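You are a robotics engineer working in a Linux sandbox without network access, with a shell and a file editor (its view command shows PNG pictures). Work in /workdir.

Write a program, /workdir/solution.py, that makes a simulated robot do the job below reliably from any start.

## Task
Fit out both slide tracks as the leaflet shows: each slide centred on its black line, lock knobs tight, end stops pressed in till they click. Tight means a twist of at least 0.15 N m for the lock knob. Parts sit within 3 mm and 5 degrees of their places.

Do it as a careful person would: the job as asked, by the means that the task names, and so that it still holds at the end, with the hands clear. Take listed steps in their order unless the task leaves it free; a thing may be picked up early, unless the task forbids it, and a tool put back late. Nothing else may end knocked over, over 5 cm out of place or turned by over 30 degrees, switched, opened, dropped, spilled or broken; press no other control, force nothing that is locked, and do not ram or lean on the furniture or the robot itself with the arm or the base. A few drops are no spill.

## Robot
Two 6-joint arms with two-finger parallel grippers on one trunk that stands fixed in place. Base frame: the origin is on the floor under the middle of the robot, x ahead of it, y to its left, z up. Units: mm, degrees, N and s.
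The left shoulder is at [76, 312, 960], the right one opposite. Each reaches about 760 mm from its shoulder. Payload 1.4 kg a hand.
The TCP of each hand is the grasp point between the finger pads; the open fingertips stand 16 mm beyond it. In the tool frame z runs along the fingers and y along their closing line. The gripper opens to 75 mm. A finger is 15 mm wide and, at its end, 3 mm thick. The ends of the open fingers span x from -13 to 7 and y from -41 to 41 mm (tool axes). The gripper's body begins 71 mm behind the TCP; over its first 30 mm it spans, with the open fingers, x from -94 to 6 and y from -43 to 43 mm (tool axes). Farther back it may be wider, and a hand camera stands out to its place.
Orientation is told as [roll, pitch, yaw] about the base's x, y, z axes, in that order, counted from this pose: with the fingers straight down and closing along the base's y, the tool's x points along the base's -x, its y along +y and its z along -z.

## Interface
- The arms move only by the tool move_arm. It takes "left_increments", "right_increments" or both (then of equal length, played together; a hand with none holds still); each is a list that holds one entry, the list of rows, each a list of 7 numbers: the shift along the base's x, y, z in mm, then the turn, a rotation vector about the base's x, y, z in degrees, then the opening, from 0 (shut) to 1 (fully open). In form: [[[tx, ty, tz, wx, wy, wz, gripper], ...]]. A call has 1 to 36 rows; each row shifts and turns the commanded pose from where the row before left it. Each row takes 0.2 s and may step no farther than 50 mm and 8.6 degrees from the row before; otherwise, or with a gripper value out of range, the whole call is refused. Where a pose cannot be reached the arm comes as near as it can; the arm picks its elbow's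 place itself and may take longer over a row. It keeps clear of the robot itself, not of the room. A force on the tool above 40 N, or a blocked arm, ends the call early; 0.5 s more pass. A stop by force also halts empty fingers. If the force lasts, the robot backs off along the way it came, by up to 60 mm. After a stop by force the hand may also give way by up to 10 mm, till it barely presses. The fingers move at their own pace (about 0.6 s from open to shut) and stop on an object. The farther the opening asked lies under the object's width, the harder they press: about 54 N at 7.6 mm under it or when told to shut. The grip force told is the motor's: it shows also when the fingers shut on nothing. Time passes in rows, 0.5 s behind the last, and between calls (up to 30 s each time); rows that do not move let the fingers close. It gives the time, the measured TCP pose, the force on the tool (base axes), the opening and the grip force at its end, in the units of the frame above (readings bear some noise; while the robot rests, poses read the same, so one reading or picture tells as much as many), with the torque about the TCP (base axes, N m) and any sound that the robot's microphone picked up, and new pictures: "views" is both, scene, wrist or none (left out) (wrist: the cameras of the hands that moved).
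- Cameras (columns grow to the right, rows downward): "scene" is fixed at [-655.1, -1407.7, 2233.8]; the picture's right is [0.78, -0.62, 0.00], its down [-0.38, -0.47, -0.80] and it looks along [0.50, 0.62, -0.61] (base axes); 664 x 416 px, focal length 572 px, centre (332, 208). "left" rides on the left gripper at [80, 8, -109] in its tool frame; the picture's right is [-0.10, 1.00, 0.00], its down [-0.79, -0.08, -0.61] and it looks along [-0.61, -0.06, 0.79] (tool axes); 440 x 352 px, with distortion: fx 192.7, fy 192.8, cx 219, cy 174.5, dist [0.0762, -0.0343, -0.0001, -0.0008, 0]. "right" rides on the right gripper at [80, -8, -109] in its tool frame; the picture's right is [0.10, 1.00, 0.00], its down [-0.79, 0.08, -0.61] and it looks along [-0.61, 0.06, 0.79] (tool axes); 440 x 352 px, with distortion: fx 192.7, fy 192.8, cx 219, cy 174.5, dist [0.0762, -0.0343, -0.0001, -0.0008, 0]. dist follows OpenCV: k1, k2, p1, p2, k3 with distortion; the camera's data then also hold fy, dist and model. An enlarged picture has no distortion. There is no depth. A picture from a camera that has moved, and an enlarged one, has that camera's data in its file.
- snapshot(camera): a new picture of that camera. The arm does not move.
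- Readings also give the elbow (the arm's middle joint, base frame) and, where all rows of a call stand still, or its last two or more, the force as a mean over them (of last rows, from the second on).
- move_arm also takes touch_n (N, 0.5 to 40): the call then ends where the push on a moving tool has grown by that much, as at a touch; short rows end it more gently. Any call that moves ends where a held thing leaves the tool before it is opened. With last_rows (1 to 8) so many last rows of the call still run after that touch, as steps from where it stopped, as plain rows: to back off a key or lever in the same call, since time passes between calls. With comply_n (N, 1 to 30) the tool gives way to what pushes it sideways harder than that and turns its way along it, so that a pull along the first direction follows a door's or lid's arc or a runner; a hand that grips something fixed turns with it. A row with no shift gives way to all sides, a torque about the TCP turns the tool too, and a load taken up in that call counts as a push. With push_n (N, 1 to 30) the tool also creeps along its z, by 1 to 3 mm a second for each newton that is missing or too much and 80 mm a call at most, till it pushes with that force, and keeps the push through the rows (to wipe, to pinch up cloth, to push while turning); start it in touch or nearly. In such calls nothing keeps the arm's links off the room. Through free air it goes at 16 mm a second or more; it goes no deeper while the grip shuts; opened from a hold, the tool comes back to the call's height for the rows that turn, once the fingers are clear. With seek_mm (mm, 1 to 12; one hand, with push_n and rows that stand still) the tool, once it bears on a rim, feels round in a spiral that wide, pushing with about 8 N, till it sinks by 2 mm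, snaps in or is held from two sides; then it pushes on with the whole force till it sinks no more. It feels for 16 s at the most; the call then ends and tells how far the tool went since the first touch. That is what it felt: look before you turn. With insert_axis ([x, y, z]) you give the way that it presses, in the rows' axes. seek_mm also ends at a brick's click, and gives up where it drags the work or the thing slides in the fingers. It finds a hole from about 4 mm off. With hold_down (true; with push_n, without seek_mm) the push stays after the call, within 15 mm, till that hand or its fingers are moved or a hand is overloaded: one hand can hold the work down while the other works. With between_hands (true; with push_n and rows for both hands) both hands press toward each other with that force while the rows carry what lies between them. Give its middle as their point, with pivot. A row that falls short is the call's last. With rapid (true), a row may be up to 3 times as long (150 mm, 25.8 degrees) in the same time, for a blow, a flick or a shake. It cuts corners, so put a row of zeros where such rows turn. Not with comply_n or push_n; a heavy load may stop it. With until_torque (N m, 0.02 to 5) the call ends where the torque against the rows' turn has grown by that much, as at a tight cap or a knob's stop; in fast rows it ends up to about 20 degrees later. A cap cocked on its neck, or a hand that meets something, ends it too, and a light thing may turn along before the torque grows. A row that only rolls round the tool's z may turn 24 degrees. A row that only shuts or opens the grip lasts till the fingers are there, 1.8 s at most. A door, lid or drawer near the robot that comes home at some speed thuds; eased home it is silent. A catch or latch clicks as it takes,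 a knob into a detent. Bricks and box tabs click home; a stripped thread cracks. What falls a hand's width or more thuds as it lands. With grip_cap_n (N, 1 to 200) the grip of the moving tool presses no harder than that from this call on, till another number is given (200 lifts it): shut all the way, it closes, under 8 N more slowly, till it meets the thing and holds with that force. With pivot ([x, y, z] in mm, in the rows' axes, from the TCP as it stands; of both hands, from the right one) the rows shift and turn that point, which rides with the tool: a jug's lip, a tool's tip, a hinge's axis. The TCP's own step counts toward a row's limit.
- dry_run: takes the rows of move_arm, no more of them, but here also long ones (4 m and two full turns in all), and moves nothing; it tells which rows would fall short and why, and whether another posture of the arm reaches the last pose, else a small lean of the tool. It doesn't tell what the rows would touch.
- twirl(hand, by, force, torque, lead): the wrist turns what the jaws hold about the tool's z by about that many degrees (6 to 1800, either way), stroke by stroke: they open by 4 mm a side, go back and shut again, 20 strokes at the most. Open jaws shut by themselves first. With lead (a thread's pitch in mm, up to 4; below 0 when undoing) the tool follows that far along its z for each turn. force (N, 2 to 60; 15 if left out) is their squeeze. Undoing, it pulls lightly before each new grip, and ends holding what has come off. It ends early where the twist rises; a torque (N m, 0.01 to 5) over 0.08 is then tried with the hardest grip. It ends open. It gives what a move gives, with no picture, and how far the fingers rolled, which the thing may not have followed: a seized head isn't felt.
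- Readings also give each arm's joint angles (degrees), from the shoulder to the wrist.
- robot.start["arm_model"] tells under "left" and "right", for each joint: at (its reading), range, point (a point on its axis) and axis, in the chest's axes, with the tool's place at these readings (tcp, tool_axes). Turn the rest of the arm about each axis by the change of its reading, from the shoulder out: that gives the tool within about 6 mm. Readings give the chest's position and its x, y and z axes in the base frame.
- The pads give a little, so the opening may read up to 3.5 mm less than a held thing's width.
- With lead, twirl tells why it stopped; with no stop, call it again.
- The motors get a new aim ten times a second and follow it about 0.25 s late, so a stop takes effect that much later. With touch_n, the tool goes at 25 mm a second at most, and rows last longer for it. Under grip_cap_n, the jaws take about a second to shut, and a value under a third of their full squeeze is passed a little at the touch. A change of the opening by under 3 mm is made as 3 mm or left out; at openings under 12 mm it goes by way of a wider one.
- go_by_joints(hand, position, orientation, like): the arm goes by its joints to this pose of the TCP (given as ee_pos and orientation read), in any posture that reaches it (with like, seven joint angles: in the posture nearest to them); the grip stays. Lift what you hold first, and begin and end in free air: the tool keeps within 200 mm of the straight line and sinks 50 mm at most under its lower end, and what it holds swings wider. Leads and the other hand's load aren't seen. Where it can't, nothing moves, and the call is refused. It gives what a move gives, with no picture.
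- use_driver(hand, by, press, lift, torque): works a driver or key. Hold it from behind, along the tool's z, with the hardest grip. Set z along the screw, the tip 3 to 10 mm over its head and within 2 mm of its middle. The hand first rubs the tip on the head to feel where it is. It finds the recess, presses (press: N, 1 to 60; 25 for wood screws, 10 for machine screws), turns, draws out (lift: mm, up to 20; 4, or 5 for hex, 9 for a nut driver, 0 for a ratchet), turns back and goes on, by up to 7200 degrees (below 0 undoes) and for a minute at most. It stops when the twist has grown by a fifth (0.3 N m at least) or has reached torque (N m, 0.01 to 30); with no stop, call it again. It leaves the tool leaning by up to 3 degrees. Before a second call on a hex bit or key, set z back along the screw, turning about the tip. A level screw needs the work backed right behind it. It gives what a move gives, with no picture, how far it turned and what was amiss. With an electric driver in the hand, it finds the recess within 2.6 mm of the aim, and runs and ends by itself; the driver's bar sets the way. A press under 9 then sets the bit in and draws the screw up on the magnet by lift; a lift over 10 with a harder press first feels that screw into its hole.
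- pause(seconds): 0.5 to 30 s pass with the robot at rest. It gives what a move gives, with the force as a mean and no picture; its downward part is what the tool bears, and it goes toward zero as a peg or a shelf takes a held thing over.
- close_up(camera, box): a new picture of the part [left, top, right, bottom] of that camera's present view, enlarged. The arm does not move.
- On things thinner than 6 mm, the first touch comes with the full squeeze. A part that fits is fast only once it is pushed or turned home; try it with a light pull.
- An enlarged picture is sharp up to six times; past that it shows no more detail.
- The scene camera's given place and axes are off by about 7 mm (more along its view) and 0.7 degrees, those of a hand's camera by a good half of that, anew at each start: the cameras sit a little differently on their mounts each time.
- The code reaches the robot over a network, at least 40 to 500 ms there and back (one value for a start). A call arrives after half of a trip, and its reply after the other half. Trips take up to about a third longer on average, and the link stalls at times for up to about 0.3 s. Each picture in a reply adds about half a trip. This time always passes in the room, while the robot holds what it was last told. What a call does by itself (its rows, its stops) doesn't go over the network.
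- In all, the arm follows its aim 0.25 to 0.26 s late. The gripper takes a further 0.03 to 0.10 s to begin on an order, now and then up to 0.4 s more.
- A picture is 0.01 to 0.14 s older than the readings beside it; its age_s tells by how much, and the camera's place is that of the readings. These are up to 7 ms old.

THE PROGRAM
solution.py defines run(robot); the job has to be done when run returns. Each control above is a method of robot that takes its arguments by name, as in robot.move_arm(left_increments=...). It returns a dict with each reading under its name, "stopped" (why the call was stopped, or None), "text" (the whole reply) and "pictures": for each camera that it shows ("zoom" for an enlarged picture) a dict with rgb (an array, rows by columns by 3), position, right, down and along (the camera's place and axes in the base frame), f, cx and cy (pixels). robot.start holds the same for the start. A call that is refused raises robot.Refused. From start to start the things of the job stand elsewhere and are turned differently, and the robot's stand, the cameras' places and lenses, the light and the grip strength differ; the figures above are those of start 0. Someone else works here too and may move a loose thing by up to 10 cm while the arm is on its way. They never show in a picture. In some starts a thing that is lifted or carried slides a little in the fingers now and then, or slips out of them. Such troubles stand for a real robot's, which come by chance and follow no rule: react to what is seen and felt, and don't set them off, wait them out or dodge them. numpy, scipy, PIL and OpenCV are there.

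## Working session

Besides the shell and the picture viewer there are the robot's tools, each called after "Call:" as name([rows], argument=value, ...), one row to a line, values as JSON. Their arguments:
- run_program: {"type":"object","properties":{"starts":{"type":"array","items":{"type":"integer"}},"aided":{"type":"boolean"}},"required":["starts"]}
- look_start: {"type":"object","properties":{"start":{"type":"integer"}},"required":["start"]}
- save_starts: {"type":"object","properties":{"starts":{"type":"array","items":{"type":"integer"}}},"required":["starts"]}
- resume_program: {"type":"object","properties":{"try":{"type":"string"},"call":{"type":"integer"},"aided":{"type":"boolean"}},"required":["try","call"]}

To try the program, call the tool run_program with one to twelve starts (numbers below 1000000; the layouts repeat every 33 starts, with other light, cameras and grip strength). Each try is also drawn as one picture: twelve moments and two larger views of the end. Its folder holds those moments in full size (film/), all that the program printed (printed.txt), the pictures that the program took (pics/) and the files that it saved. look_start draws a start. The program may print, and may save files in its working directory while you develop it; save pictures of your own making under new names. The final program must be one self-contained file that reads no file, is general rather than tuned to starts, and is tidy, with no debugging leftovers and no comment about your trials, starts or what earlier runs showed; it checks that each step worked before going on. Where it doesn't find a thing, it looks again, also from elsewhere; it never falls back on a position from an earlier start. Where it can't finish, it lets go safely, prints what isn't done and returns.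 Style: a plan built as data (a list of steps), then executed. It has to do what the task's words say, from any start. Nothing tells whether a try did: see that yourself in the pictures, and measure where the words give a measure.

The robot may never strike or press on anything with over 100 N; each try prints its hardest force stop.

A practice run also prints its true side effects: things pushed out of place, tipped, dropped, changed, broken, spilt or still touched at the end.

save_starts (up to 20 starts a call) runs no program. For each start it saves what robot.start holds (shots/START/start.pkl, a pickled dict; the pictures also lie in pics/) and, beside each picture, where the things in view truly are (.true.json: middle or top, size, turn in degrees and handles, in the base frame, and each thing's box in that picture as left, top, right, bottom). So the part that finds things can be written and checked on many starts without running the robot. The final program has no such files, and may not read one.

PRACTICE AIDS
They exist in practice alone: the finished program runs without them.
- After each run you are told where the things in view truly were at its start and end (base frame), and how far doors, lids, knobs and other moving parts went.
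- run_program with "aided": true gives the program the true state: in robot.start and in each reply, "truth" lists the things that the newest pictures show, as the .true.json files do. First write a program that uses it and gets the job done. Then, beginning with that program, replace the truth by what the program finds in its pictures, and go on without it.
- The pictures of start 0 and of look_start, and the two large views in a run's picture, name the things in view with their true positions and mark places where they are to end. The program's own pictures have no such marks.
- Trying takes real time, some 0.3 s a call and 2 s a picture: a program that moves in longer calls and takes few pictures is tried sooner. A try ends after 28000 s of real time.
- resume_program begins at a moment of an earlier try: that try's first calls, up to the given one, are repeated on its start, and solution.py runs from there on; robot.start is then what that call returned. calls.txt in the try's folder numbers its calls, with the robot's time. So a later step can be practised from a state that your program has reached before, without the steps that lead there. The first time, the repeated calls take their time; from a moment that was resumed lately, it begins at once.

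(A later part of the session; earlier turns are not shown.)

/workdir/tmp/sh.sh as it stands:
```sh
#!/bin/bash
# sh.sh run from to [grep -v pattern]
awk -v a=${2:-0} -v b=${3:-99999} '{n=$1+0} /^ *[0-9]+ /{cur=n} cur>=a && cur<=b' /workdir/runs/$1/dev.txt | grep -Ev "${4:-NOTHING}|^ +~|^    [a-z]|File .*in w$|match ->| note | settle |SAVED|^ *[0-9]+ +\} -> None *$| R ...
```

```bash
cd /workdir && W=150 bash tmp/sh.sh 040_start99 1150 1500 "^ *[0-9]+ +(dr|grip|drive)" | head -150
```

```text
1153 loc right True <hinge car [48.9 -1.4 -0.9][0 0 -85.9]> last 0.27/130 TRUTH d[0.9 1.6 -0.8] yaw -89.0 tilt 0
1156 loc right True <hinge car [48.5 -0.7 -0.9][0 0 -86.6]> last 0.45/160 TRUTH d[0.5 2.3 -0.7] yaw -89.0 tilt 0
1159 loc right True <hinge car [49.1 1.1 -0.9][0 0 -89.8]> last 0.71/189 TRUTH d[1.1 3.1 -0.7] yaw -89.0 tilt 0
1162 loc right True <hinge car [48.9 1 -1][0 0 -86.7]> last 0.51/168 TRUTH d[0.9 3 -0.9] yaw -89.0 tilt 0
1165 loc right True <hinge car [49.1 2.4 -1][0 0 -89.9]> last 0.74/181 TRUTH d[1.1 3.4 -0.9] yaw -89.0 tilt 0
1169 loc right True <hinge car [49 -1 -0.3][0 0 -89.5]> last 0.77/355 TRUTH d[1 0 -0.2] yaw -89.0 tilt 0
1169 } -> True 
1169 twist <lock knob [49.2 -16.2 54.7][0 0 0]> <hinge car [49 -1 -0.3][0 0 -89.5]> 4 { 
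1169 plan_twist <lock knob [49.2 -16.2 54.7][0 0 0]> -> (right,arr(7, 4, 4)) lean 50
1174 loc right True <hinge car [49.1 -0.1 -0.6][0 0 -88.3]> last 0.78/395 TRUTH d[1.1 0.9 -0.5] yaw -89.0 tilt 0
1174 loc right True <lock knob [44.9 -22 55.3][0 0 0]> last 0.77/104 TRUTH d[-3.1 -2 1.2] yaw -97.0 tilt 0
1181 tighten right { 
1182 } -> True 
1186 loc right True <hinge car [48.2 -1.1 -0.3][0 0 -90.6]> last 0.77/330 TRUTH d[0.2 -0.1 -0.2] yaw -91.0 tilt 0
1186 loc right True <lock knob [44 -19 54.6][0 0 0]> last 0.86/96 TRUTH d[-4 1 0.6] yaw -172.0 tilt 0
1186 STEP screw a lock knob tight in the starboard hinge car 
1186 insert <lock knob [140.3 374.8 0.4][55.2 76.9 -55.4]> <hinge car [-46.4 0.5 -0.9][0 0 -90]> { 
1186 PLAN <lock knob [140.3 374.8 0.4][55.2 76.9 -55.4]> left w 42.0 o 56 lean 45 > 45 to [-22.4 356.2 0.2][76.6 64.3 -76.6] False 1.0s
1186 pick <lock knob [140.3 374.8 0.4][55.2 76.9 -55.4]> Carry { 
1190 loc left True <lock knob [138.9 369.9 0][55.5 75.6 -56.8]> last 0.86/131 TRUTH d[-0.3 -0.7 -0.3] yaw 18.0 tilt 90
1196 see_load left otherwise=() -> True [1.2 -13.9 9.9][63 -77.4 79.1] -> [135.7 371.6 39.3][81.5 38.6 -12.2] last 0.91/110 TRUTH d[-0.5 1 1.2] yaw 18
1196 put_down left [-22.4 356.2 0.2][76.6 64.3 -76.6] { 
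1196 TROUBLE Trouble('a place is out of reach') 
1196 recover False { 
1197 set_aside left { 
1197 put_down left [-6.8 374.8 0.2][-15.7 89 15.7] { 
1199 see_load left None -> True [1.1 -13.8 10][63 -77.6 79.1] -> [-7.8 378.2 28.5][-15.4 88.9 15.9] last 0.85/110 TRUTH d[-2 1.5 0.5] yaw 110.0 tilt 9
1205 loc left True <lock knob [-7.2 375.3 0.3][-16.3 88.8 16.3]> last 0.89/128 TRUTH d[-2.3 1.3 0.3] yaw 110.0 tilt 90
1205 insert <lock knob [-7.2 375.3 0.3][-16.3 88.8 16.3]> <hinge car [-46.4 0.5 -0.9][0 0 -90]> { 
1205 PLAN <lock knob [-7.2 375.3 0.3][-16.3 88.8 16.3]> left w 25.6 o 40 lean 15 > 15 to [-22.4 356.2 0.2][76.6 64.3 -76.6] False 1.1s
1205 pick <lock knob [-7.2 375.3 0.3][-16.3 88.8 16.3]> Carry { 
1208 loc left True <lock knob [-6.4 373.4 0.4][-15.6 88.9 15.7]> last 0.81/141 TRUTH d[-1.6 -0.4 0.3] yaw 110.0 tilt 90
1214 see_load left otherwise=() -> True [1.5 0 8.6][-0.2 -74.7 -0.1] -> [-8.8 375.1 42.5][-16 88.8 15.9] last 0.79/119 TRUTH d[-0.9 1.2 0.4] yaw 110.0
1214 put_down left [-22.4 356.2 0.2][76.6 64.3 -76.6] { 
1216 see_load left None -> True [1.4 0 9][-0.2 -74.7 -0.2] -> [-25.5 357.1 26.3][76.3 64.7 -76.9] last 0.76/119 TRUTH d[-2.1 -1.1 -1.7] yaw -10.0 tilt
1221 loc left True <lock knob [-26.1 359.1 -0.3][75.9 64.1 -76.6]> last 0.79/140 TRUTH d[-2.8 0.9 -0.4] yaw -10.0 tilt 90
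1221 PLAN <lock knob [-26.1 359.1 -0.3][75.9 64.1 -76.6]> left w 25.6 o 40 lean 29 > 60 to [-46.4 -18.1 65.6][0 0 -90] True 0.3s
1221 pick <lock knob [-26.1 359.1 -0.3][75.9 64.1 -76.6]> Carry { 
1224 loc left True <lock knob [-25.1 358.4 -0.2][75.1 62.9 -77.7]> last 0.86/115 TRUTH d[-1.6 0.2 -0.7] yaw -10.0 tilt 90
1229 see_load left otherwise=() -> True [0.7 0.1 8.5][0.3 -118.5 0.4] -> [-28.1 360.5 42.1][76.7 64.2 -77.8] last 0.87/84 TRUTH d[-1.4 1.3 0] yaw -12.
1232 see_load left View -> True [0.4 0 9.1][0.3 -118 0.5] -> [-44.5 -13.5 94.8][1 0.2 -89.7] last 0.77/84 TRUTH d[0.6 -0.3 -0.3] yaw 24.0 tilt 2
1235 see_load left View -> True [0.4 0 9.3][0.4 -117.7 0.7] -> [-48.7 -16.1 69.9][0.6 0.8 -89.9] last 0.79/102 TRUTH d[0.2 0.1 -0.1] yaw 24.0 tilt 1
1235 loc left True <hinge car [-48.2 -1.8 -1][0 0 -89.8]> last 0.70/284 TRUTH d[-0.2 -1.8 -0.8] yaw -90.0 tilt 0
1241 see_load left View -> True [0.2 -0.1 9.5][0.5 -117.8 0.9] -> [-48.1 -19.6 64.5][0.2 -0.8 -90] last 0.82/84 TRUTH d[0 0.3 0.5] yaw 24.0 tilt 1
1246 see_load left View -> True [0.3 -0.1 9.3][0.5 -117.6 0.8] -> [-51.8 -17.7 68.9][0 1 -90.1] last 0.77/86 TRUTH d[0.1 0.5 -0.2] yaw 24.0 tilt 1
1246 loc left True <hinge car [-48.3 -2.1 -0.9][0 0 -90]> last 0.73/303 TRUTH d[-0.3 -2.1 -0.7] yaw -90.0 tilt 0
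1250 see_load left View -> True [0.4 -0.1 9.3][0.5 -117.6 0.9] -> [-48.4 -18.8 60.5][0.3 0.3 -90.1] last 0.62/103 TRUTH d[-0.4 1.3 0.5] yaw 24.0 tilt 
1255 loc left True <lock knob [-48.3 -18.1 60.7][0 0 0]> last 0.74/104 TRUTH d[-0.3 1.9 0.7] yaw 26.0 tilt 0
1255 twist <lock knob [-48.3 -18.1 60.7][0 0 0]> <hinge car [-48.3 -2.1 -0.9][0 0 -90]> 4 { 
1255 plan_twist <lock knob [-48.3 -18.1 60.7][0 0 0]> -> (left,arr(9, 4, 4)) lean 45
1259 loc left True <hinge car [-48.7 -0.3 0.2][0 0 -90.2]> last 0.80/405 TRUTH d[-0.7 0.7 0.4] yaw -90.0 tilt 0
1259 loc left True <lock knob [-48.3 -19.1 60.5][0 0 0]> last 0.00/0 TRUTH d[-0.3 0.9 0.4] yaw 26.0 tilt 0
1279 loc left True <hinge car [-48.4 -4.6 -1.5][0 0 -91.1]> last 0.80/329 TRUTH d[-0.4 -1.6 -1.4] yaw -91.0 tilt 0
1279 loc left True <lock knob [-48.4 -19.5 59.8][0 0 0]> last 0.82/106 TRUTH d[-0.4 2.5 0.7] yaw -90.0 tilt 0
1279 twist <lock knob [-48 -23.2 59.8][0 0 0]> <hinge car [-48.4 -4.6 -1.5][0 0 -91.1]> 4 { 
1279 plan_twist <lock knob [-48 -23.2 59.8][0 0 0]> -> (right,arr(9, 4, 4)) lean 30
1283 loc right True <hinge car [-46.8 -1.7 -1.4][0 0 -90.6]> last 0.79/382 TRUTH d[1.2 1.3 -1.2] yaw -91.0 tilt 0
1283 loc right True <lock knob [-49 -21.7 59.2][0 0 0]> last 0.78/98 TRUTH d[-1 0.3 0.1] yaw -90.0 tilt 0
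1315 loc right True <hinge car [-47.5 -6.5 -0.6][0 0 -91.2]> last 0.80/402 TRUTH d[0.5 0.5 -0.5] yaw -91.0 tilt 0
1315 loc right True <lock knob [-49.4 -24.7 58.3][0 0 0]> last 0.48/66 TRUTH d[-1.4 1.3 1.3] yaw 153.0 tilt 0
1315 push <hinge car [-47.5 -6.5 -0.6][0 0 -91.2]> -48.00 0 (<lock knob [-48 -25.1 58.3][0 0 0]>) { 
1315 plan_push <hinge car [-47.5 -6.5 -0.6][0 0 -91.2]> -48.00 0 (<lock knob [-48 -25.1 58.3][0 0 0]>) -> (right,[0 -4.5 31.4][-110.4 110.4 29.6],70.0
1320 loc right True <hinge car [-46.4 -6.5 -1.2][0 0 -91.3]> last 0.74/373 TRUTH d[1.6 0.5 -1.1] yaw -91.0 tilt 0
1328 loc right True <hinge car [-47.9 -6.8 -0.3][0 0 -90.9]> last 0.79/386 TRUTH d[0.1 0.2 -0.1] yaw -91.0 tilt 0
1333 loc right True <hinge car [-48 -6.7 -0.2][0 0 -91.1]> last 0.78/394 TRUTH d[0 0.3 -0.1] yaw -91.0 tilt 0
1338 loc right True <hinge car [-47.9 -2.4 -0.2][0 0 -90.1]> last 0.75/416 TRUTH d[0.1 0.6 0] yaw -90.0 tilt 0
1345 loc right True <hinge car [-47.8 0.1 -0.2][0 0 -90]> last 0.75/410 TRUTH d[0.2 0.1 0] yaw -90.0 tilt 0
1349 loc right True <hinge car [-46.7 0.1 -1][0 0 -90.3]> last 0.77/375 TRUTH d[1.3 0.1 -0.8] yaw -90.0 tilt 0
1349 } -> True 
1349 twist <lock knob [-47.8 -18.5 58.3][0 0 0]> <hinge car [-46.7 0.1 -1][0 0 -90.3]> 4 { 
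1349 plan_twist <lock knob [-47.8 -18.5 58.3][0 0 0]> -> (right,arr(9, 4, 4)) lean 30
1354 loc right True <hinge car [-47 0.6 -1.2][0 0 -89.4]> last 0.79/384 TRUTH d[1 0.6 -1] yaw -90.0 tilt 0
1354 loc right True <lock knob [-47.8 -19 57.4][0 0 0]> last 0.78/96 TRUTH d[0.2 0 0.4] yaw 154.0 tilt 0
1386 loc right True <hinge car [-47.5 -5 -0.8][0 0 -91.5]> last 0.80/392 TRUTH d[0.5 0 -0.6] yaw -91.0 tilt 0
1386 loc right True <lock knob [-49.1 -23.3 56.6][0 0 0]> last 0.82/96 TRUTH d[-1.1 0.7 0.6] yaw 37.0 tilt 0
1386 push <hinge car [-47.5 -5 -0.8][0 0 -91.5]> -48.00 0 (<lock knob [-48 -23.6 56.6][0 0 0]>) { 
1386 plan_push <hinge car [-47.5 -5 -0.8][0 0 -91.5]> -48.00 0 (<lock knob [-48 -23.6 56.6][0 0 0]>) -> (right,[0 -4.5 31.4][-110.4 110.4 29.6],70.00,
1391 loc right True <hinge car [-46.7 -4.9 -1.1][0 0 -91.3]> last 0.76/371 TRUTH d[1.3 0.1 -1] yaw -91.0 tilt 0
1396 loc right True <hinge car [-48.1 -5.1 -0.3][0 0 -91.1]> last 0.77/384 TRUTH d[-0.1 -0.1 -0.1] yaw -91.0 tilt 0
1399 loc right True <hinge car [-47.2 -6.4 -0.2][0 0 -91.2]> last 0.74/388 TRUTH d[0.8 -1.4 -0.1] yaw -91.0 tilt 0
1402 loc right True <hinge car [-48 -4.4 -0.2][0 0 -90.9]> last 0.74/395 TRUTH d[0 -0.4 0] yaw -91.0 tilt 0
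1409 loc right True <hinge car [-47.6 2.3 -0.2][0 0 -90.3]> last 0.77/374 TRUTH d[-0.6 0.3 -0.1] yaw -90.0 tilt 0
1412 loc right True <hinge car [-46.5 2.6 -0.4][0 0 -89]> last 0.74/357 TRUTH d[0.5 -0.4 -0.3] yaw -90.0 tilt 0
1415 loc right True <hinge car [-47.3 0.2 -0.4][0 0 -90.1]> last 0.75/363 TRUTH d[-0.3 0.2 -0.2] yaw -90.0 tilt 0
1419 loc right True <hinge car [-46.3 -1.2 -1][0 0 -89.9]> last 0.77/370 TRUTH d[1.7 -0.2 -0.9] yaw -90.0 tilt 0
1419 } -> True 
1419 push <hinge car [-46.3 -1.2 -1][0 0 -89.9]> -48.00 0 (<lock knob [-47.4 -18.4 56.6][0 0 0]>) { 
1419 plan_push <hinge car [-46.3 -1.2 -1][0 0 -89.9]> -48.00 0 (<lock knob [-47.4 -18.4 56.6][0 0 0]>) -> (right,[0 -4.5 31.4][-110.4 110.4 29.6],70.0
1422 loc right True <hinge car [-46.2 -1.2 -1.2][0 0 -89.7]> last 0.78/368 TRUTH d[1.8 -0.2 -1.1] yaw -90.0 tilt 0
1427 loc right True <hinge car [-47.7 -1.4 -0.3][0 0 -89.5]> last 0.74/385 TRUTH d[0.3 -0.4 -0.1] yaw -90.0 tilt 0
1430 loc right True <hinge car [-47.7 -1.4 -0.2][0 0 -89.5]> last 0.77/384 TRUTH d[0.3 -0.4 -0.1] yaw -90.0 tilt 0
1433 loc right True <hinge car [-47.8 -1.4 -0.2][0 0 -89.8]> last 0.77/387 TRUTH d[0.2 -0.4 -0.1] yaw -90.0 tilt 0
1436 loc right True <hinge car [-47.5 -1.4 -0.2][0 0 -89.4]> last 0.75/360 TRUTH d[0.5 -0.4 -0.1] yaw -90.0 tilt 0
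1439 loc right True <hinge car [-47.4 -0.9 -0.2][0 0 -89.6]> last 0.76/405 TRUTH d[0.6 0.1 0] yaw -90.0 tilt 0
1442 loc right True <hinge car [-47.5 -0.7 -0.2][0 0 -89.4]> last 0.79/406 TRUTH d[0.5 0.3 -0.1] yaw -90.0 tilt 0
1445 loc right True <hinge car [-47.7 -0.7 -0.2][0 0 -89.8]> last 0.76/380 TRUTH d[0.3 0.3 0] yaw -90.0 tilt 0
1450 loc right True <hinge car [-46.3 0.8 -1.1][0 0 -90.1]> last 0.76/370 TRUTH d[1.7 -0.2 -0.9] yaw -90.0 tilt 0
1450 } -> True 
1450 twist <lock knob [-47.6 -19.3 56.6][0 0 0]> <hinge car [-46.3 0.8 -1.1][0 0 -90.1]> 4 { 
1450 plan_twist <lock knob [-47.6 -19.3 56.6][0 0 0]> -> (right,arr(9, 4, 4)) lean 30
1455 loc right True <hinge car [-47 1.2 -0.9][0 0 -89.1]> last 0.78/394 TRUTH d[1 0.2 -0.7] yaw -90.0 tilt 0
1455 loc right True <lock knob [-48.2 -18.6 56.6][0 0 0]> last 0.85/96 TRUTH d[-0.2 -0.6 0.6] yaw 38.0 tilt 0
1487 loc right True <hinge car [-47.6 -3.5 -0.7][0 0 -91.4]> last 0.82/396 TRUTH d[0.4 0.5 -0.5] yaw -91.0 tilt 0
1487 loc right True <lock knob [-49.1 -21.9 55.3][0 0 0]> last 0.80/96 TRUTH d[-1.1 1.1 0.3] yaw -81.0 tilt 0
1487 push <hinge car [-47.6 -3.5 -0.7][0 0 -91.4]> -48.00 0 (<lock knob [-48 -22.1 55.3][0 0 0]>) { 
1487 plan_push <hinge car [-47.6 -3.5 -0.7][0 0 -91.4]> -48.00 0 (<lock knob [-48 -22.1 55.3][0 0 0]>) -> (right,[0 -4.5 31.4][-110.4 110.4 29.6],70.0
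1492 loc right True <hinge car [-46.6 -3.4 -1.2][0 0 -91.4]> last 0.76/367 TRUTH d[1.4 0.6 -1] yaw -91.0 tilt 0
1500 loc right True <hinge car [-48 -3.7 -0.3][0 0 -91]> last 0.79/383 TRUTH d[0 0.3 -0.1] yaw -91.0 tilt 0
```

```bash
cd /workdir && W=140 bash tmp/sh.sh 040_start99 1500 1790 "^ *[0-9]+ +(dr|grip|drive|plan_)|loc \w+ True <lock" | head -90
```

```text
1500 loc right True <hinge car [-48 -3.7 -0.3][0 0 -91]> last 0.79/383 TRUTH d[0 0.3 -0.1] yaw -91.0 tilt 0
1503 loc right True <hinge car [-48 -3.7 -0.3][0 0 -90.9]> last 0.82/382 TRUTH d[0 0.3 -0.1] yaw -91.0 tilt 0
1508 loc right True <hinge car [-48.1 -3.6 -0.2][0 0 -91.2]> last 0.74/394 TRUTH d[-0.1 0.4 0] yaw -91.0 tilt 0
1511 loc right True <hinge car [-47.6 -1.8 -0.2][0 0 -90.5]> last 0.74/401 TRUTH d[0.4 0.2 -0.1] yaw -90.0 tilt 0
1514 loc right True <hinge car [-47.5 -1.7 -0.2][0 0 -90.3]> last 0.79/409 TRUTH d[0.5 0.3 0] yaw -90.0 tilt 0
1517 loc right True <hinge car [-47.5 -1.3 -0.2][0 0 -90.2]> last 0.77/410 TRUTH d[0.5 -0.3 0] yaw -90.0 tilt 0
1522 loc right True <hinge car [-47.3 1.1 -0.2][0 0 -89.8]> last 0.74/412 TRUTH d[-0.3 0.1 0] yaw -90.0 tilt 0
1527 loc right True <hinge car [-46.3 0.5 -1][0 0 -90]> last 0.78/368 TRUTH d[1.7 0.5 -0.9] yaw -90.0 tilt 0
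1527 } -> True 
1527 twist <lock knob [-47.2 -17.5 55.3][0 0 0]> <hinge car [-46.3 0.5 -1][0 0 -90]> 4 { 
1532 loc right True <hinge car [-46.6 0.9 -1.1][0 0 -89.2]> last 0.78/395 TRUTH d[1.4 0.9 -0.9] yaw -90.0 tilt 0
1532 loc right True <lock knob [-48.3 -19.2 55.5][0 0 0]> last 0.82/96 TRUTH d[-1.3 -0.2 0.4] yaw -80.0 tilt 0
1553 tighten right { 
1554 } -> True 
1558 loc right True <hinge car [-47.3 -4.9 -0.9][0 0 -91.7]> last 0.82/385 TRUTH d[0.7 0.1 -0.8] yaw -91.0 tilt 0
1558 loc right True <lock knob [-48.9 -23.4 54.4][0 0 0]> last 0.77/97 TRUTH d[-0.9 0.6 0.4] yaw 22.0 tilt 0
1558 twist <lock knob [-48 -23.5 54.4][0 0 0]> <hinge car [-47.3 -4.9 -0.9][0 0 -91.7]> -1 { 
1561 loc right True <hinge car [-47.1 -4.1 -1][0 0 -90.5]> last 0.77/394 TRUTH d[0.9 0.9 -0.8] yaw -91.0 tilt 0
1561 loc right True <lock knob [-48.2 -23.5 54][0 0 0]> last 0.81/96 TRUTH d[-0.2 0.5 0] yaw 22.0 tilt 0
1572 loc right True <hinge car [-48.2 -9.4 -0.1][0 0 -89]> last 0.67/237 TRUTH d[-0.2 -0.4 0] yaw -89.0 tilt 0
1572 loc right True <lock knob [-47.3 -27.5 54][0 0 0]> last 0.25/55 TRUTH d[0.7 0.5 0] yaw 143.0 tilt 0
1572 push <hinge car [-48.2 -9.4 -0.1][0 0 -89]> -48.00 0 (<lock knob [-48 -28 54][0 0 0]>) { 
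1577 loc right True <hinge car [-46.6 -8.6 -1.2][0 0 -89.3]> last 0.79/364 TRUTH d[1.4 0.4 -1] yaw -89.0 tilt 0
1585 loc right True <hinge car [-48.1 -9.1 -0.2][0 0 -89.1]> last 0.79/376 TRUTH d[-0.1 -0.1 -0.1] yaw -89.0 tilt 0
1588 loc right True <hinge car [-48.1 -5.3 -0.2][0 0 -88.8]> last 0.78/386 TRUTH d[-0.1 -0.3 -0.1] yaw -89.0 tilt 0
1597 loc right True <hinge car [-47.9 3.9 -0.2][0 0 -89.4]> last 0.74/412 TRUTH d[0.1 -0.1 0] yaw -89.0 tilt 0
1600 loc right True <hinge car [-47.9 3.8 -0.3][0 0 -89.2]> last 0.72/380 TRUTH d[0.1 -0.2 -0.2] yaw -89.0 tilt 0
1603 loc right True <hinge car [-46.8 1.8 -0.5][0 0 -88.4]> last 0.72/363 TRUTH d[1.2 -0.2 -0.3] yaw -89.0 tilt 0
1606 loc right True <hinge car [-47.9 -1.2 -0.3][0 0 -89.1]> last 0.80/358 TRUTH d[0.1 -0.2 -0.2] yaw -89.0 tilt 0
1609 loc right True <hinge car [-48 -1.3 -0.3][0 0 -89.5]> last 0.76/363 TRUTH d[0 -0.3 -0.1] yaw -89.0 tilt 0
1614 loc right True <hinge car [-46.9 -1.2 -1.2][0 0 -89.7]> last 0.80/363 TRUTH d[1.1 -0.2 -1.1] yaw -89.0 tilt 0
1614 } -> True 
1614 push <hinge car [-46.9 -1.2 -1.2][0 0 -89.7]> -48.00 0 (<lock knob [-47.8 -19.9 54][0 0 0]>) { 
1617 loc right True <hinge car [-46.5 -1.1 -1.3][0 0 -89.6]> last 0.77/364 TRUTH d[1.5 -0.1 -1.1] yaw -89.0 tilt 0
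1625 loc right True <hinge car [-47.7 -1.2 -0.3][0 0 -88.8]> last 0.82/391 TRUTH d[0.3 -0.2 -0.1] yaw -89.0 tilt 0
1628 loc right True <hinge car [-47.5 -1.2 -0.3][0 0 -88.6]> last 0.77/376 TRUTH d[0.5 -0.2 -0.1] yaw -89.0 tilt 0
1631 loc right True <hinge car [-48.1 -1.2 -0.2][0 0 -89.6]> last 0.76/381 TRUTH d[-0.1 -0.2 -0.1] yaw -89.0 tilt 0
1634 loc right True <hinge car [-48.1 -1.2 -0.2][0 0 -89.6]> last 0.77/381 TRUTH d[-0.1 -0.2 0] yaw -89.0 tilt 0
1637 loc right True <hinge car [-48.1 -1.2 -0.2][0 0 -89.6]> last 0.76/386 TRUTH d[-0.1 -0.2 -0.1] yaw -89.0 tilt 0
1640 loc right True <hinge car [-48.1 -1.2 -0.2][0 0 -89.5]> last 0.79/385 TRUTH d[-0.1 -0.2 -0.1] yaw -89.0 tilt 0
1645 loc right True <hinge car [-47.8 -1 -0.2][0 0 -89.1]> last 0.75/403 TRUTH d[0.2 0 0] yaw -89.0 tilt 0
1650 loc right True <hinge car [-46.6 -1.1 -1.2][0 0 -89.6]> last 0.79/364 TRUTH d[1.4 -0.1 -1] yaw -89.0 tilt 0
1650 } -> True 
1650 twist <lock knob [-47.5 -19.6 54][0 0 0]> <hinge car [-46.6 -1.1 -1.2][0 0 -89.6]> 4 { 
1654 loc right True <hinge car [-46.9 -0.5 -1.2][0 0 -88.9]> last 0.78/389 TRUTH d[1.1 0.5 -1] yaw -89.0 tilt 0
1654 loc right True <lock knob [-48.2 -20.4 54.7][0 0 0]> last 0.80/96 TRUTH d[-0.2 -0.4 0.6] yaw 143.0 tilt 0
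1668 tighten right { 
1671 } -> True 
1675 loc right True <hinge car [-47.6 -5.6 -0.7][0 0 -91.6]> last 0.76/383 TRUTH d[0.4 0.4 -0.5] yaw -91.0 tilt 0
1675 loc right True <lock knob [-48.9 -24.6 54.3][0 0 0]> last 0.00/0 TRUTH d[-0.9 0.4 0.3] yaw 22.0 tilt 0
1675 twist <lock knob [-48 -24.2 54.3][0 0 0]> <hinge car [-47.6 -5.6 -0.7][0 0 -91.6]> -1 { 
1678 loc right True <hinge car [-47.1 -5 -1][0 0 -90.6]> last 0.77/392 TRUTH d[0.9 1 -0.9] yaw -91.0 tilt 0
1678 loc right True <lock knob [-49.9 -25.4 55.1][0 0 0]> last 0.80/96 TRUTH d[-1.9 -0.4 1.1] yaw 22.0 tilt 0
1689 loc right True <hinge car [-48.2 -10.6 -0.3][0 0 -89]> last 0.27/275 TRUTH d[-0.2 -0.6 -0.1] yaw -89.0 tilt 0
1689 loc right True <lock knob [-48.2 -29.2 54.5][0 0 0]> last 0.78/96 TRUTH d[-0.2 -0.2 0.5] yaw 143.0 tilt 0
1689 push <hinge car [-48.2 -10.6 -0.3][0 0 -89]> -48.00 0 (<lock knob [-48 -29.2 54.5][0 0 0]>) { 
1694 loc right True <hinge car [-46.7 -10 -1.2][0 0 -89.4]> last 0.81/365 TRUTH d[1.3 0 -1] yaw -89.0 tilt 0
1699 loc right True <hinge car [-48.1 -10.4 -0.2][0 0 -89.3]> last 0.77/377 TRUTH d[-0.1 -0.4 -0.1] yaw -89.0 tilt 0
1704 loc right True <hinge car [-47.8 -1.7 -0.2][0 0 -89.1]> last 0.74/393 TRUTH d[0.2 0.3 0] yaw -89.0 tilt 0
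1707 loc right True <hinge car [-47.9 -0.9 -0.2][0 0 -89.1]> last 0.75/401 TRUTH d[0.1 0.1 0] yaw -89.0 tilt 0
1710 loc right True <hinge car [-47.9 0 -0.2][0 0 -89]> last 0.74/410 TRUTH d[0.1 0 0] yaw -89.0 tilt 0
1714 loc right True <hinge car [-46.6 0.9 -1.3][0 0 -89.3]> last 0.78/365 TRUTH d[1.4 -0.1 -1.1] yaw -89.0 tilt 0
1714 } -> True 
1714 twist <lock knob [-47.5 -18.6 54.5][0 0 0]> <hinge car [-46.6 0.9 -1.3][0 0 -89.3]> 4 { 
1718 loc right True <hinge car [-46.7 1.6 -1.5][0 0 -88.6]> last 0.78/375 TRUTH d[1.3 0.6 -1.3] yaw -89.0 tilt 0
1718 loc right True <lock knob [-48.9 -19 55.4][0 0 0]> last 0.78/96 TRUTH d[-0.9 -1 1.3] yaw 143.0 tilt 0
1731 >> {'stopped': 'stopped in row 4 (right hand): the torque grew by the amount asked; the commanded pose is now the measured one'}
1732 tighten right { 
1733 } -> True 
1737 loc right True <hinge car [-48.4 -3.8 0.6][0 0 -91]> last 0.31/330 TRUTH d[-0.4 -0.8 0.8] yaw -91.0 tilt 0
1737 loc right True <lock knob [-48.1 -22.1 54.2][0 0 0]> last 0.39/77 TRUTH d[-0.1 -0.1 0.1] yaw 22.0 tilt 0
1737 twist <lock knob [-48 -22.4 54.2][0 0 0]> <hinge car [-48.4 -3.8 0.6][0 0 -91]> -1 { 
1740 loc right True <hinge car [-48.2 -2.8 -0.2][0 0 -91]> last 0.72/402 TRUTH d[-0.2 0.2 0] yaw -91.0 tilt 0
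1740 loc right True <lock knob [-48.8 -21.9 54.5][0 0 0]> last 0.82/91 TRUTH d[-0.8 0.1 0.5] yaw 22.0 tilt 0
1749 loc right True <hinge car [-48.2 -2.1 -0.4][0 0 -89.1]> last 0.71/271 TRUTH d[-0.2 -0.1 -0.2] yaw -89.0 tilt 0
1749 loc right True <lock knob [-47.8 -22 55.4][0 0 0]> last 0.78/92 TRUTH d[0.2 -1 1.3] yaw 112.0 tilt 0
1749 push <hinge car [-48.2 -2.1 -0.4][0 0 -89.1]> -48.00 0 (<lock knob [-48 -20.7 55.4][0 0 0]>) { 
1753 loc right True <hinge car [-46.7 -1.8 -1.2][0 0 -89.3]> last 0.79/364 TRUTH d[1.3 0.2 -1.1] yaw -89.0 tilt 0
1761 loc right True <hinge car [-47.7 -2 -0.2][0 0 -89.3]> last 0.76/383 TRUTH d[0.3 0 -0.1] yaw -89.0 tilt 0
1764 loc right True <hinge car [-47.7 -1.8 -0.3][0 0 -89.5]> last 0.77/381 TRUTH d[0.3 0.2 -0.1] yaw -89.0 tilt 0
1767 loc right True <hinge car [-47.9 -1.5 -0.2][0 0 -89.5]> last 0.74/391 TRUTH d[0.1 0.5 -0.1] yaw -89.0 tilt 0
1770 loc right True <hinge car [-47.9 1.5 -0.2][0 0 -90.1]> last 0.75/377 TRUTH d[0.1 0.5 -0.1] yaw -90.0 tilt 0
1773 loc right True <hinge car [-47.5 1.7 -0.4][0 0 -88.5]> last 0.71/369 TRUTH d[0.5 -0.3 -0.2] yaw -90.0 tilt 0
1776 loc right True <hinge car [-47.4 1.6 -0.4][0 0 -89.7]> last 0.74/377 TRUTH d[0.6 -0.4 -0.2] yaw -90.0 tilt 0
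1779 loc right True <hinge car [-47.3 1.6 -0.5][0 0 -89.2]> last 0.74/369 TRUTH d[0.7 -0.4 -0.3] yaw -90.0 tilt 0
1784 loc right True <hinge car [-46.8 1.7 -1.1][0 0 -90.5]> last 0.77/370 TRUTH d[1.2 -0.3 -1] yaw -90.0 tilt 0
1784 } -> True 
1784 push <hinge car [-46.8 1.7 -1.1][0 0 -90.5]> -48.00 0 (<lock knob [-47 -17 55.4][0 0 0]>) { 
1787 loc right True <hinge car [-46.6 1.7 -1.3][0 0 -90.5]> last 0.76/370 TRUTH d[1.4 -0.3 -1.1] yaw -90.0 tilt 0
```

```bash
cd /workdir && W=140 bash tmp/sh.sh 040_start78 385 720 "^ *[0-9]+ +(dr|grip|drive|plan_|cheapest)" | head -130
```

```text
 385 loc right True <snap slide [47.4 73 0][0 0 -89.8]> last 0.48/244 TRUTH d[0.4 0 0.5] yaw 90.0 tilt 0
 388 loc right True <snap slide [47.1 73.1 0.2][0 0 -89.9]> last 0.50/245 TRUTH d[0.1 0.1 0.7] yaw 90.0 tilt 0
 393 loc right True <snap slide [47.2 67 0.1][0 0 -89.9]> last 0.88/233 TRUTH d[0.2 0 0.6] yaw 90.0 tilt 0
 393 } -> True 
 393 push <snap slide [47.2 67 0.1][0 0 -89.9]> 48.00 75 () { 
 396 loc right True <snap slide [47.3 67 0][0 0 -89.9]> last 0.89/242 TRUTH d[0.3 0 0.5] yaw 90.0 tilt 0
 401 loc right True <snap slide [47.5 67 -0.1][0 0 -89.9]> last 0.88/224 TRUTH d[0.5 0 0.4] yaw 90.0 tilt 0
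 404 loc right True <snap slide [47.4 69.7 -0.1][0 0 -89.9]> last 0.37/243 TRUTH d[0.4 0.7 0.4] yaw 90.0 tilt 0
 407 loc right True <snap slide [47.3 70.2 0][0 0 -89.9]> last 0.46/244 TRUTH d[0.3 0.2 0.5] yaw 90.0 tilt 0
 410 loc right True <snap slide [47 70.7 0.2][0 0 -89.7]> last 0.48/249 TRUTH d[0 0.7 0.7] yaw 90.0 tilt 0
 413 loc right True <snap slide [47 70.7 0.2][0 0 -89.8]> last 0.49/246 TRUTH d[0 0.7 0.7] yaw 90.0 tilt 0
 416 loc right True <snap slide [47 70.7 0.1][0 0 -89.8]> last 0.46/249 TRUTH d[0 0.7 0.6] yaw 90.0 tilt 0
 419 loc right True <snap slide [47.1 70.7 0.1][0 0 -90.1]> last 0.50/246 TRUTH d[0.1 0.7 0.6] yaw 90.0 tilt 0
 430 loc right True <snap slide [47.3 64.7 0.1][0 0 -89.8]> last 0.91/233 TRUTH d[-0.7 0.7 0.6] yaw 90.0 tilt 0
 430 } -> False 
 430 TROUBLE Trouble('the snap slide is caught on its way') 
 430 recover False { 
 432 push <snap slide [47.3 64.7 0.1][0 0 -89.8]> 48.00 75 () { 
 435 loc right True <snap slide [47.4 64.7 -0.1][0 0 -89.8]> last 0.90/242 TRUTH d[-0.6 0.7 0.4] yaw 90.0 tilt 0
 440 loc right True <snap slide [48.5 67.4 -0.4][0 0 -88.6]> last 0.85/203 TRUTH d[0.5 0.4 0.1] yaw 91.0 tilt 0
 443 loc right True <snap slide [47.6 67.8 -0.1][0 0 -89.1]> last 0.45/263 TRUTH d[-0.4 -0.2 0.4] yaw 91.0 tilt 0
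 446 loc right True <snap slide [47.1 68 0.1][0 0 -89.8]> last 0.57/216 TRUTH d[0.1 0 0.6] yaw 90.0 tilt 0
 449 loc right True <snap slide [47 68 0.1][0 0 -90.1]> last 0.36/252 TRUTH d[0 0 0.6] yaw 90.0 tilt 0
 452 loc right True <snap slide [46.8 68 0.3][0 0 -90.4]> last 0.58/214 TRUTH d[-0.2 0 0.8] yaw 90.0 tilt 0
 461 loc right True <snap slide [46.4 67.6 0.5][0 0 -90.5]> last 0.50/213 TRUTH d[-0.6 0.6 1] yaw 90.0 tilt 0
 465 loc right True <snap slide [47.3 61 0][0 0 -89.9]> last 0.86/233 TRUTH d[0.3 0 0.5] yaw 90.0 tilt 0
 465 } -> False 
 465 TROUBLE Trouble('the snap slide is caught on its way') 
 465 recover False { 
 467 push <snap slide [47.3 61 0][0 0 -89.9]> 48.00 75 () { 
 470 loc right True <snap slide [47.3 61.1 0][0 0 -89.9]> last 0.88/242 TRUTH d[0.3 0.1 0.5] yaw 90.0 tilt 0
 476 loc right True <snap slide [47.6 61.6 -0.2][0 0 -89.8]> last 0.43/262 TRUTH d[0.6 0.6 0.3] yaw 90.0 tilt 0
 480 loc right True <snap slide [47.8 57.2 0][0 0 -90.4]> last 0.89/233 TRUTH d[-0.2 0.2 0.5] yaw 89.0 tilt 0
 480 } -> True 
 480 push <snap slide [47.8 57.2 0][0 0 -90.4]> 48.00 75 () { 
 483 loc right True <snap slide [47.7 57.1 0.1][0 0 -90.5]> last 0.91/261 TRUTH d[-0.3 0.1 0.6] yaw 89.0 tilt 0
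 488 loc right True <snap slide [47.5 60.1 -0.1][0 0 -89.8]> last 0.41/263 TRUTH d[0.5 0.1 0.4] yaw 90.0 tilt 0
 492 loc right True <snap slide [47.4 55.7 0.1][0 0 -90.3]> last 0.90/233 TRUTH d[-0.6 0.7 0.6] yaw 90.0 tilt 0
 492 } -> True 
 492 push <snap slide [47.4 55.7 0.1][0 0 -90.3]> 48.00 75 () { 
 495 loc right True <snap slide [47.1 55.6 0.3][0 0 -90.4]> last 0.93/259 TRUTH d[-0.9 0.6 0.8] yaw 90.0 tilt 0
 500 loc right True <snap slide [47.4 58.6 -0.1][0 0 -89.8]> last 0.46/263 TRUTH d[0.4 0.6 0.4] yaw 90.0 tilt 0
 504 loc right True <snap slide [47.4 53.9 0][0 0 -90]> last 0.87/233 TRUTH d[-0.6 -0.1 0.5] yaw 90.0 tilt 0
 504 } -> True 
 504 push <snap slide [47.4 53.9 0][0 0 -90]> 48.00 75 () { 
 507 loc right True <snap slide [47.5 53.9 -0.1][0 0 -90.2]> last 0.87/242 TRUTH d[-0.5 -0.1 0.4] yaw 90.0 tilt 0
 515 loc right True <snap slide [47.3 56.8 -0.1][0 0 -89.8]> last 0.47/263 TRUTH d[0.3 -0.2 0.4] yaw 90.0 tilt 0
 519 loc right True <snap slide [47.4 51.9 0][0 0 -90.1]> last 0.89/233 TRUTH d[-0.6 -0.1 0.5] yaw 90.0 tilt 0
 519 } -> True 
 519 push <snap slide [47.4 51.9 0][0 0 -90.1]> 48.00 75 () { 
 522 loc right True <snap slide [47.4 51.9 0][0 0 -89.8]> last 0.90/242 TRUTH d[-0.6 -0.1 0.5] yaw 90.0 tilt 0
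 527 loc right True <snap slide [47.3 60.5 -0.1][0 0 -89.9]> last 0.39/261 TRUTH d[0.3 0.5 0.4] yaw 90.0 tilt 0
 531 loc right True <snap slide [47.3 55.5 0][0 0 -90.1]> last 0.88/233 TRUTH d[0.3 0.5 0.5] yaw 90.0 tilt 0
 531 } -> True 
 531 push <snap slide [47.3 55.5 0][0 0 -90.1]> 48.00 75 () { 
 534 loc right True <snap slide [47 55.4 0.2][0 0 -90.1]> last 0.88/268 TRUTH d[0 0.4 0.7] yaw 90.0 tilt 0
 540 loc right True <snap slide [47.4 57.2 -0.1][0 0 -89.8]> last 0.46/263 TRUTH d[0.4 0.2 0.4] yaw 90.0 tilt 0
 544 loc right True <snap slide [47.3 51.8 0.1][0 0 -90.2]> last 0.90/233 TRUTH d[-0.7 -0.2 0.6] yaw 90.0 tilt 0
 544 } -> True 
 544 push <snap slide [47.3 51.8 0.1][0 0 -90.2]> 48.00 75 () { 
 547 loc right True <snap slide [47.2 51.9 0.1][0 0 -90]> last 0.89/242 TRUTH d[-0.8 -0.1 0.6] yaw 90.0 tilt 0
 552 loc right True <snap slide [47.4 56.2 -0.1][0 0 -89.7]> last 0.46/263 TRUTH d[0.4 0.2 0.4] yaw 90.0 tilt 0
 556 loc right True <snap slide [47.3 52.8 -0.1][0 0 -89.9]> last 0.88/234 TRUTH d[0.3 -0.2 0.4] yaw 90.0 tilt 0
 556 } -> True 
 556 push <snap slide [47.3 52.8 -0.1][0 0 -89.9]> 48.00 75 () { 
 559 loc right True <snap slide [47.4 52.8 -0.1][0 0 -89.7]> last 0.92/238 TRUTH d[0.4 -0.2 0.4] yaw 90.0 tilt 0
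 567 loc right True <snap slide [47.2 54.1 0][0 0 -89.6]> last 0.49/263 TRUTH d[0.2 0.1 0.5] yaw 90.0 tilt 0
 571 loc right True <snap slide [47.5 48.3 -0.1][0 0 -90.2]> last 0.89/233 TRUTH d[-0.5 0.3 0.4] yaw 90.0 tilt 0
 571 } -> True 
 571 TROUBLE Trouble('the snap slide does not come to rest on its line') 
 571 recover False { 
 573 push <snap slide [47.5 48.3 -0.1][0 0 -90.2]> 48.00 75 () { 
 576 loc right True <snap slide [47.3 48.2 0.1][0 0 -90.2]> last 0.89/260 TRUTH d[-0.7 0.2 0.6] yaw 90.0 tilt 0
 581 loc right True <snap slide [47.8 63.2 -0.3][0 0 -89.9]> last 0.89/225 TRUTH d[0.8 0.2 0.2] yaw 90.0 tilt 0
 584 loc right True <snap slide [47.1 64.3 0.1][0 0 -89.8]> last 0.52/263 TRUTH d[0.1 0.3 0.6] yaw 90.0 tilt 0
 587 loc right True <snap slide [46.5 64.4 0.3][0 0 -90]> last 0.20/164 TRUTH d[-0.5 0.4 0.8] yaw 90.0 tilt 0
 590 loc right True <snap slide [46.6 64.3 0.3][0 0 -89.4]> last 0.40/228 TRUTH d[-0.4 0.3 0.8] yaw 90.0 tilt 0
 593 loc right True <snap slide [46.4 64.4 0.5][0 0 -89.7]> last 0.30/223 TRUTH d[-0.6 0.4 1] yaw 90.0 tilt 0
 596 loc right False <snap slide [48 130.3 0][0 0 -90]> last 0.45/247 TRUTH d[1 66.3 0.5] yaw 90.0 tilt 0
 600 loc right False <snap slide [48 130.3 0][0 0 -90]> last 0.45/242 TRUTH d[1 66.3 0.5] yaw 90.0 tilt 0
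 603 loc right False <snap slide [48 130.3 0][0 0 -90]> last 0.40/220 TRUTH d[1 66.3 0.5] yaw 90.0 tilt 0
 606 identify right View [80 188 4] 1  
 607 identify right View [148 316 4] 1  
 608 identify right View [196 464 4] 1  
 609 identify right View [312 464 4] 1  
 609 survey right 1 [48 130.3 12.5] { 
 613 identify right View [48 72 4] 1 -> <snap slide [47.8 64 0][0 0 -90.1]> last 0.30/576 TRUTH d[0.8 0 0.5] yaw 90.0 tilt 0
 613 survey right 2 [48 130.3 12.5] { 
 613 survey left 1 [48 130.3 12.5] { 
 613 survey left 2 [48 130.3 12.5] { 
 613 TROUBLE Replan('the snap slide was not where it had been') 
 613 push <snap slide [47.8 64 0][0 0 -90.1]> 48.00 75 () { 
 617 loc right True <snap slide [46.9 64.2 0.3][0 0 -89.9]> last 0.91/260 TRUTH d[-0.1 0.2 0.8] yaw 90.0 tilt 0
 622 loc right True <snap slide [48.3 68.1 -0.5][0 0 -89.3]> last 0.86/200 TRUTH d[0.3 0.1 0] yaw 90.0 tilt 0
 625 loc right True <snap slide [47.5 69.6 -0.1][0 0 -89.8]> last 0.86/226 TRUTH d[0.5 0.6 0.4] yaw 90.0 tilt 0
 628 loc right True <snap slide [47.5 73.8 -0.2][0 0 -89.9]> last 0.86/228 TRUTH d[0.5 -0.2 0.3] yaw 90.0 tilt 0
 631 loc right True <snap slide [47.8 75 -0.2][0 0 -89.9]> last 0.89/224 TRUTH d[0.8 0 0.3] yaw 90.0 tilt 0
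 635 loc right True <snap slide [47.2 72.4 0.1][0 0 -90]> last 0.89/233 TRUTH d[0.2 0.4 0.6] yaw 90.0 tilt 0
 635 } -> True 
 635 push <snap slide [47.2 72.4 0.1][0 0 -90]> 48.00 75 () { 
 638 loc right True <snap slide [47 72.4 0.2][0 0 -89.9]> last 0.89/261 TRUTH d[0 0.4 0.7] yaw 90.0 tilt 0
 646 loc right True <snap slide [47.2 72.4 0][0 0 -90.1]> last 0.86/223 TRUTH d[0.2 0.4 0.5] yaw 90.0 tilt 0
 649 loc right True <snap slide [47.7 72.4 -0.2][0 0 -90.1]> last 0.87/222 TRUTH d[0.7 0.4 0.3] yaw 90.0 tilt 0
 652 loc right True <snap slide [48.2 72.4 -0.4][0 0 -89.9]> last 0.90/198 TRUTH d[1.2 0.4 0.1] yaw 90.0 tilt 0
 655 loc right True <snap slide [47.4 72.5 0][0 0 -90]> last 0.87/227 TRUTH d[0.4 0.5 0.5] yaw 90.0 tilt 0
 658 loc right True <snap slide [47.4 73.5 -0.1][0 0 -89.8]> last 0.91/224 TRUTH d[0.4 0.5 0.4] yaw 90.0 tilt 0
 661 loc right True <snap slide [47.6 75.8 -0.1][0 0 -89.7]> last 0.84/225 TRUTH d[0.6 0.8 0.4] yaw 90.0 tilt 0
 664 loc right True <snap slide [48.7 67.8 -0.1][0 0 -91]> last 0.89/219 TRUTH d[0.7 -0.2 -0.6] yaw 89.0 tilt 1
 669 loc right True <snap slide [47.9 63 0.2][0 0 -91.1]> last 0.88/235 TRUTH d[-0.1 0 0.7] yaw 89.0 tilt 0
 669 } -> True 
 669 push <snap slide [47.9 63 0.2][0 0 -91.1]> 48.00 75 () { 
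 672 loc right True <snap slide [47.6 63 0.3][0 0 -91]> last 0.89/267 TRUTH d[-0.4 0 0.8] yaw 89.0 tilt 0
 679 loc right True <snap slide [48.7 64.9 -0.4][0 0 -90.5]> last 0.86/201 TRUTH d[0.7 -0.1 0.1] yaw 89.0 tilt 0
 682 loc right True <snap slide [47.3 66.3 -0.1][0 0 -90]> last 0.88/237 TRUTH d[0.3 0.3 0.4] yaw 90.0 tilt 0
 685 loc right True <snap slide [46.7 66.4 0.3][0 0 -90.2]> last 0.59/263 TRUTH d[-0.3 0.4 0.8] yaw 90.0 tilt 0
 688 loc right True <snap slide [46.7 66.4 0.3][0 0 -90.7]> last 0.57/264 TRUTH d[-0.3 0.4 0.8] yaw 90.0 tilt 0
 695 loc right True <snap slide [46.8 65.3 0.2][0 0 -89.5]> last 0.13/138 TRUTH d[-0.2 0.3 0.7] yaw 90.0 tilt 0
 698 loc right True <snap slide [46.3 65.5 0.6][0 0 -89.6]> last 0.44/231 TRUTH d[-0.7 0.5 1.1] yaw 90.0 tilt 0
 701 loc right False <snap slide [48 130.4 0][0 0 -90]> last 0.49/245 TRUTH d[1 65.4 0.5] yaw 90.0 tilt 0
 705 loc right False <snap slide [48 130.4 0][0 0 -90]> last 0.44/257 TRUTH d[1 65.4 0.5] yaw 90.0 tilt 0
 708 loc right False <snap slide [48 130.4 0][0 0 -90]> last 0.52/107 TRUTH d[1 65.4 0.5] yaw 90.0 tilt 0
 711 identify right View [80 188 4] 1  
 712 identify right View [148 324 4] 1  
 713 identify right View [192 464 4] 1  
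 714 identify right View [244 464 4] 1  
 715 identify right View [332 464 4] 1  
 715 survey right 1 [48 130.4 12.5] { 
 719 identify right View [24 104 4] 1 -> <snap slide [46.3 65.6 0.8][0 0 -90]> last 0.39/417 TRUTH d[-0.7 0.6 1.3] yaw 90.0 tilt 0
 719 survey right 2 [48 130.4 12.5] { 
 719 survey left 1 [48 130.4 12.5] { 
```

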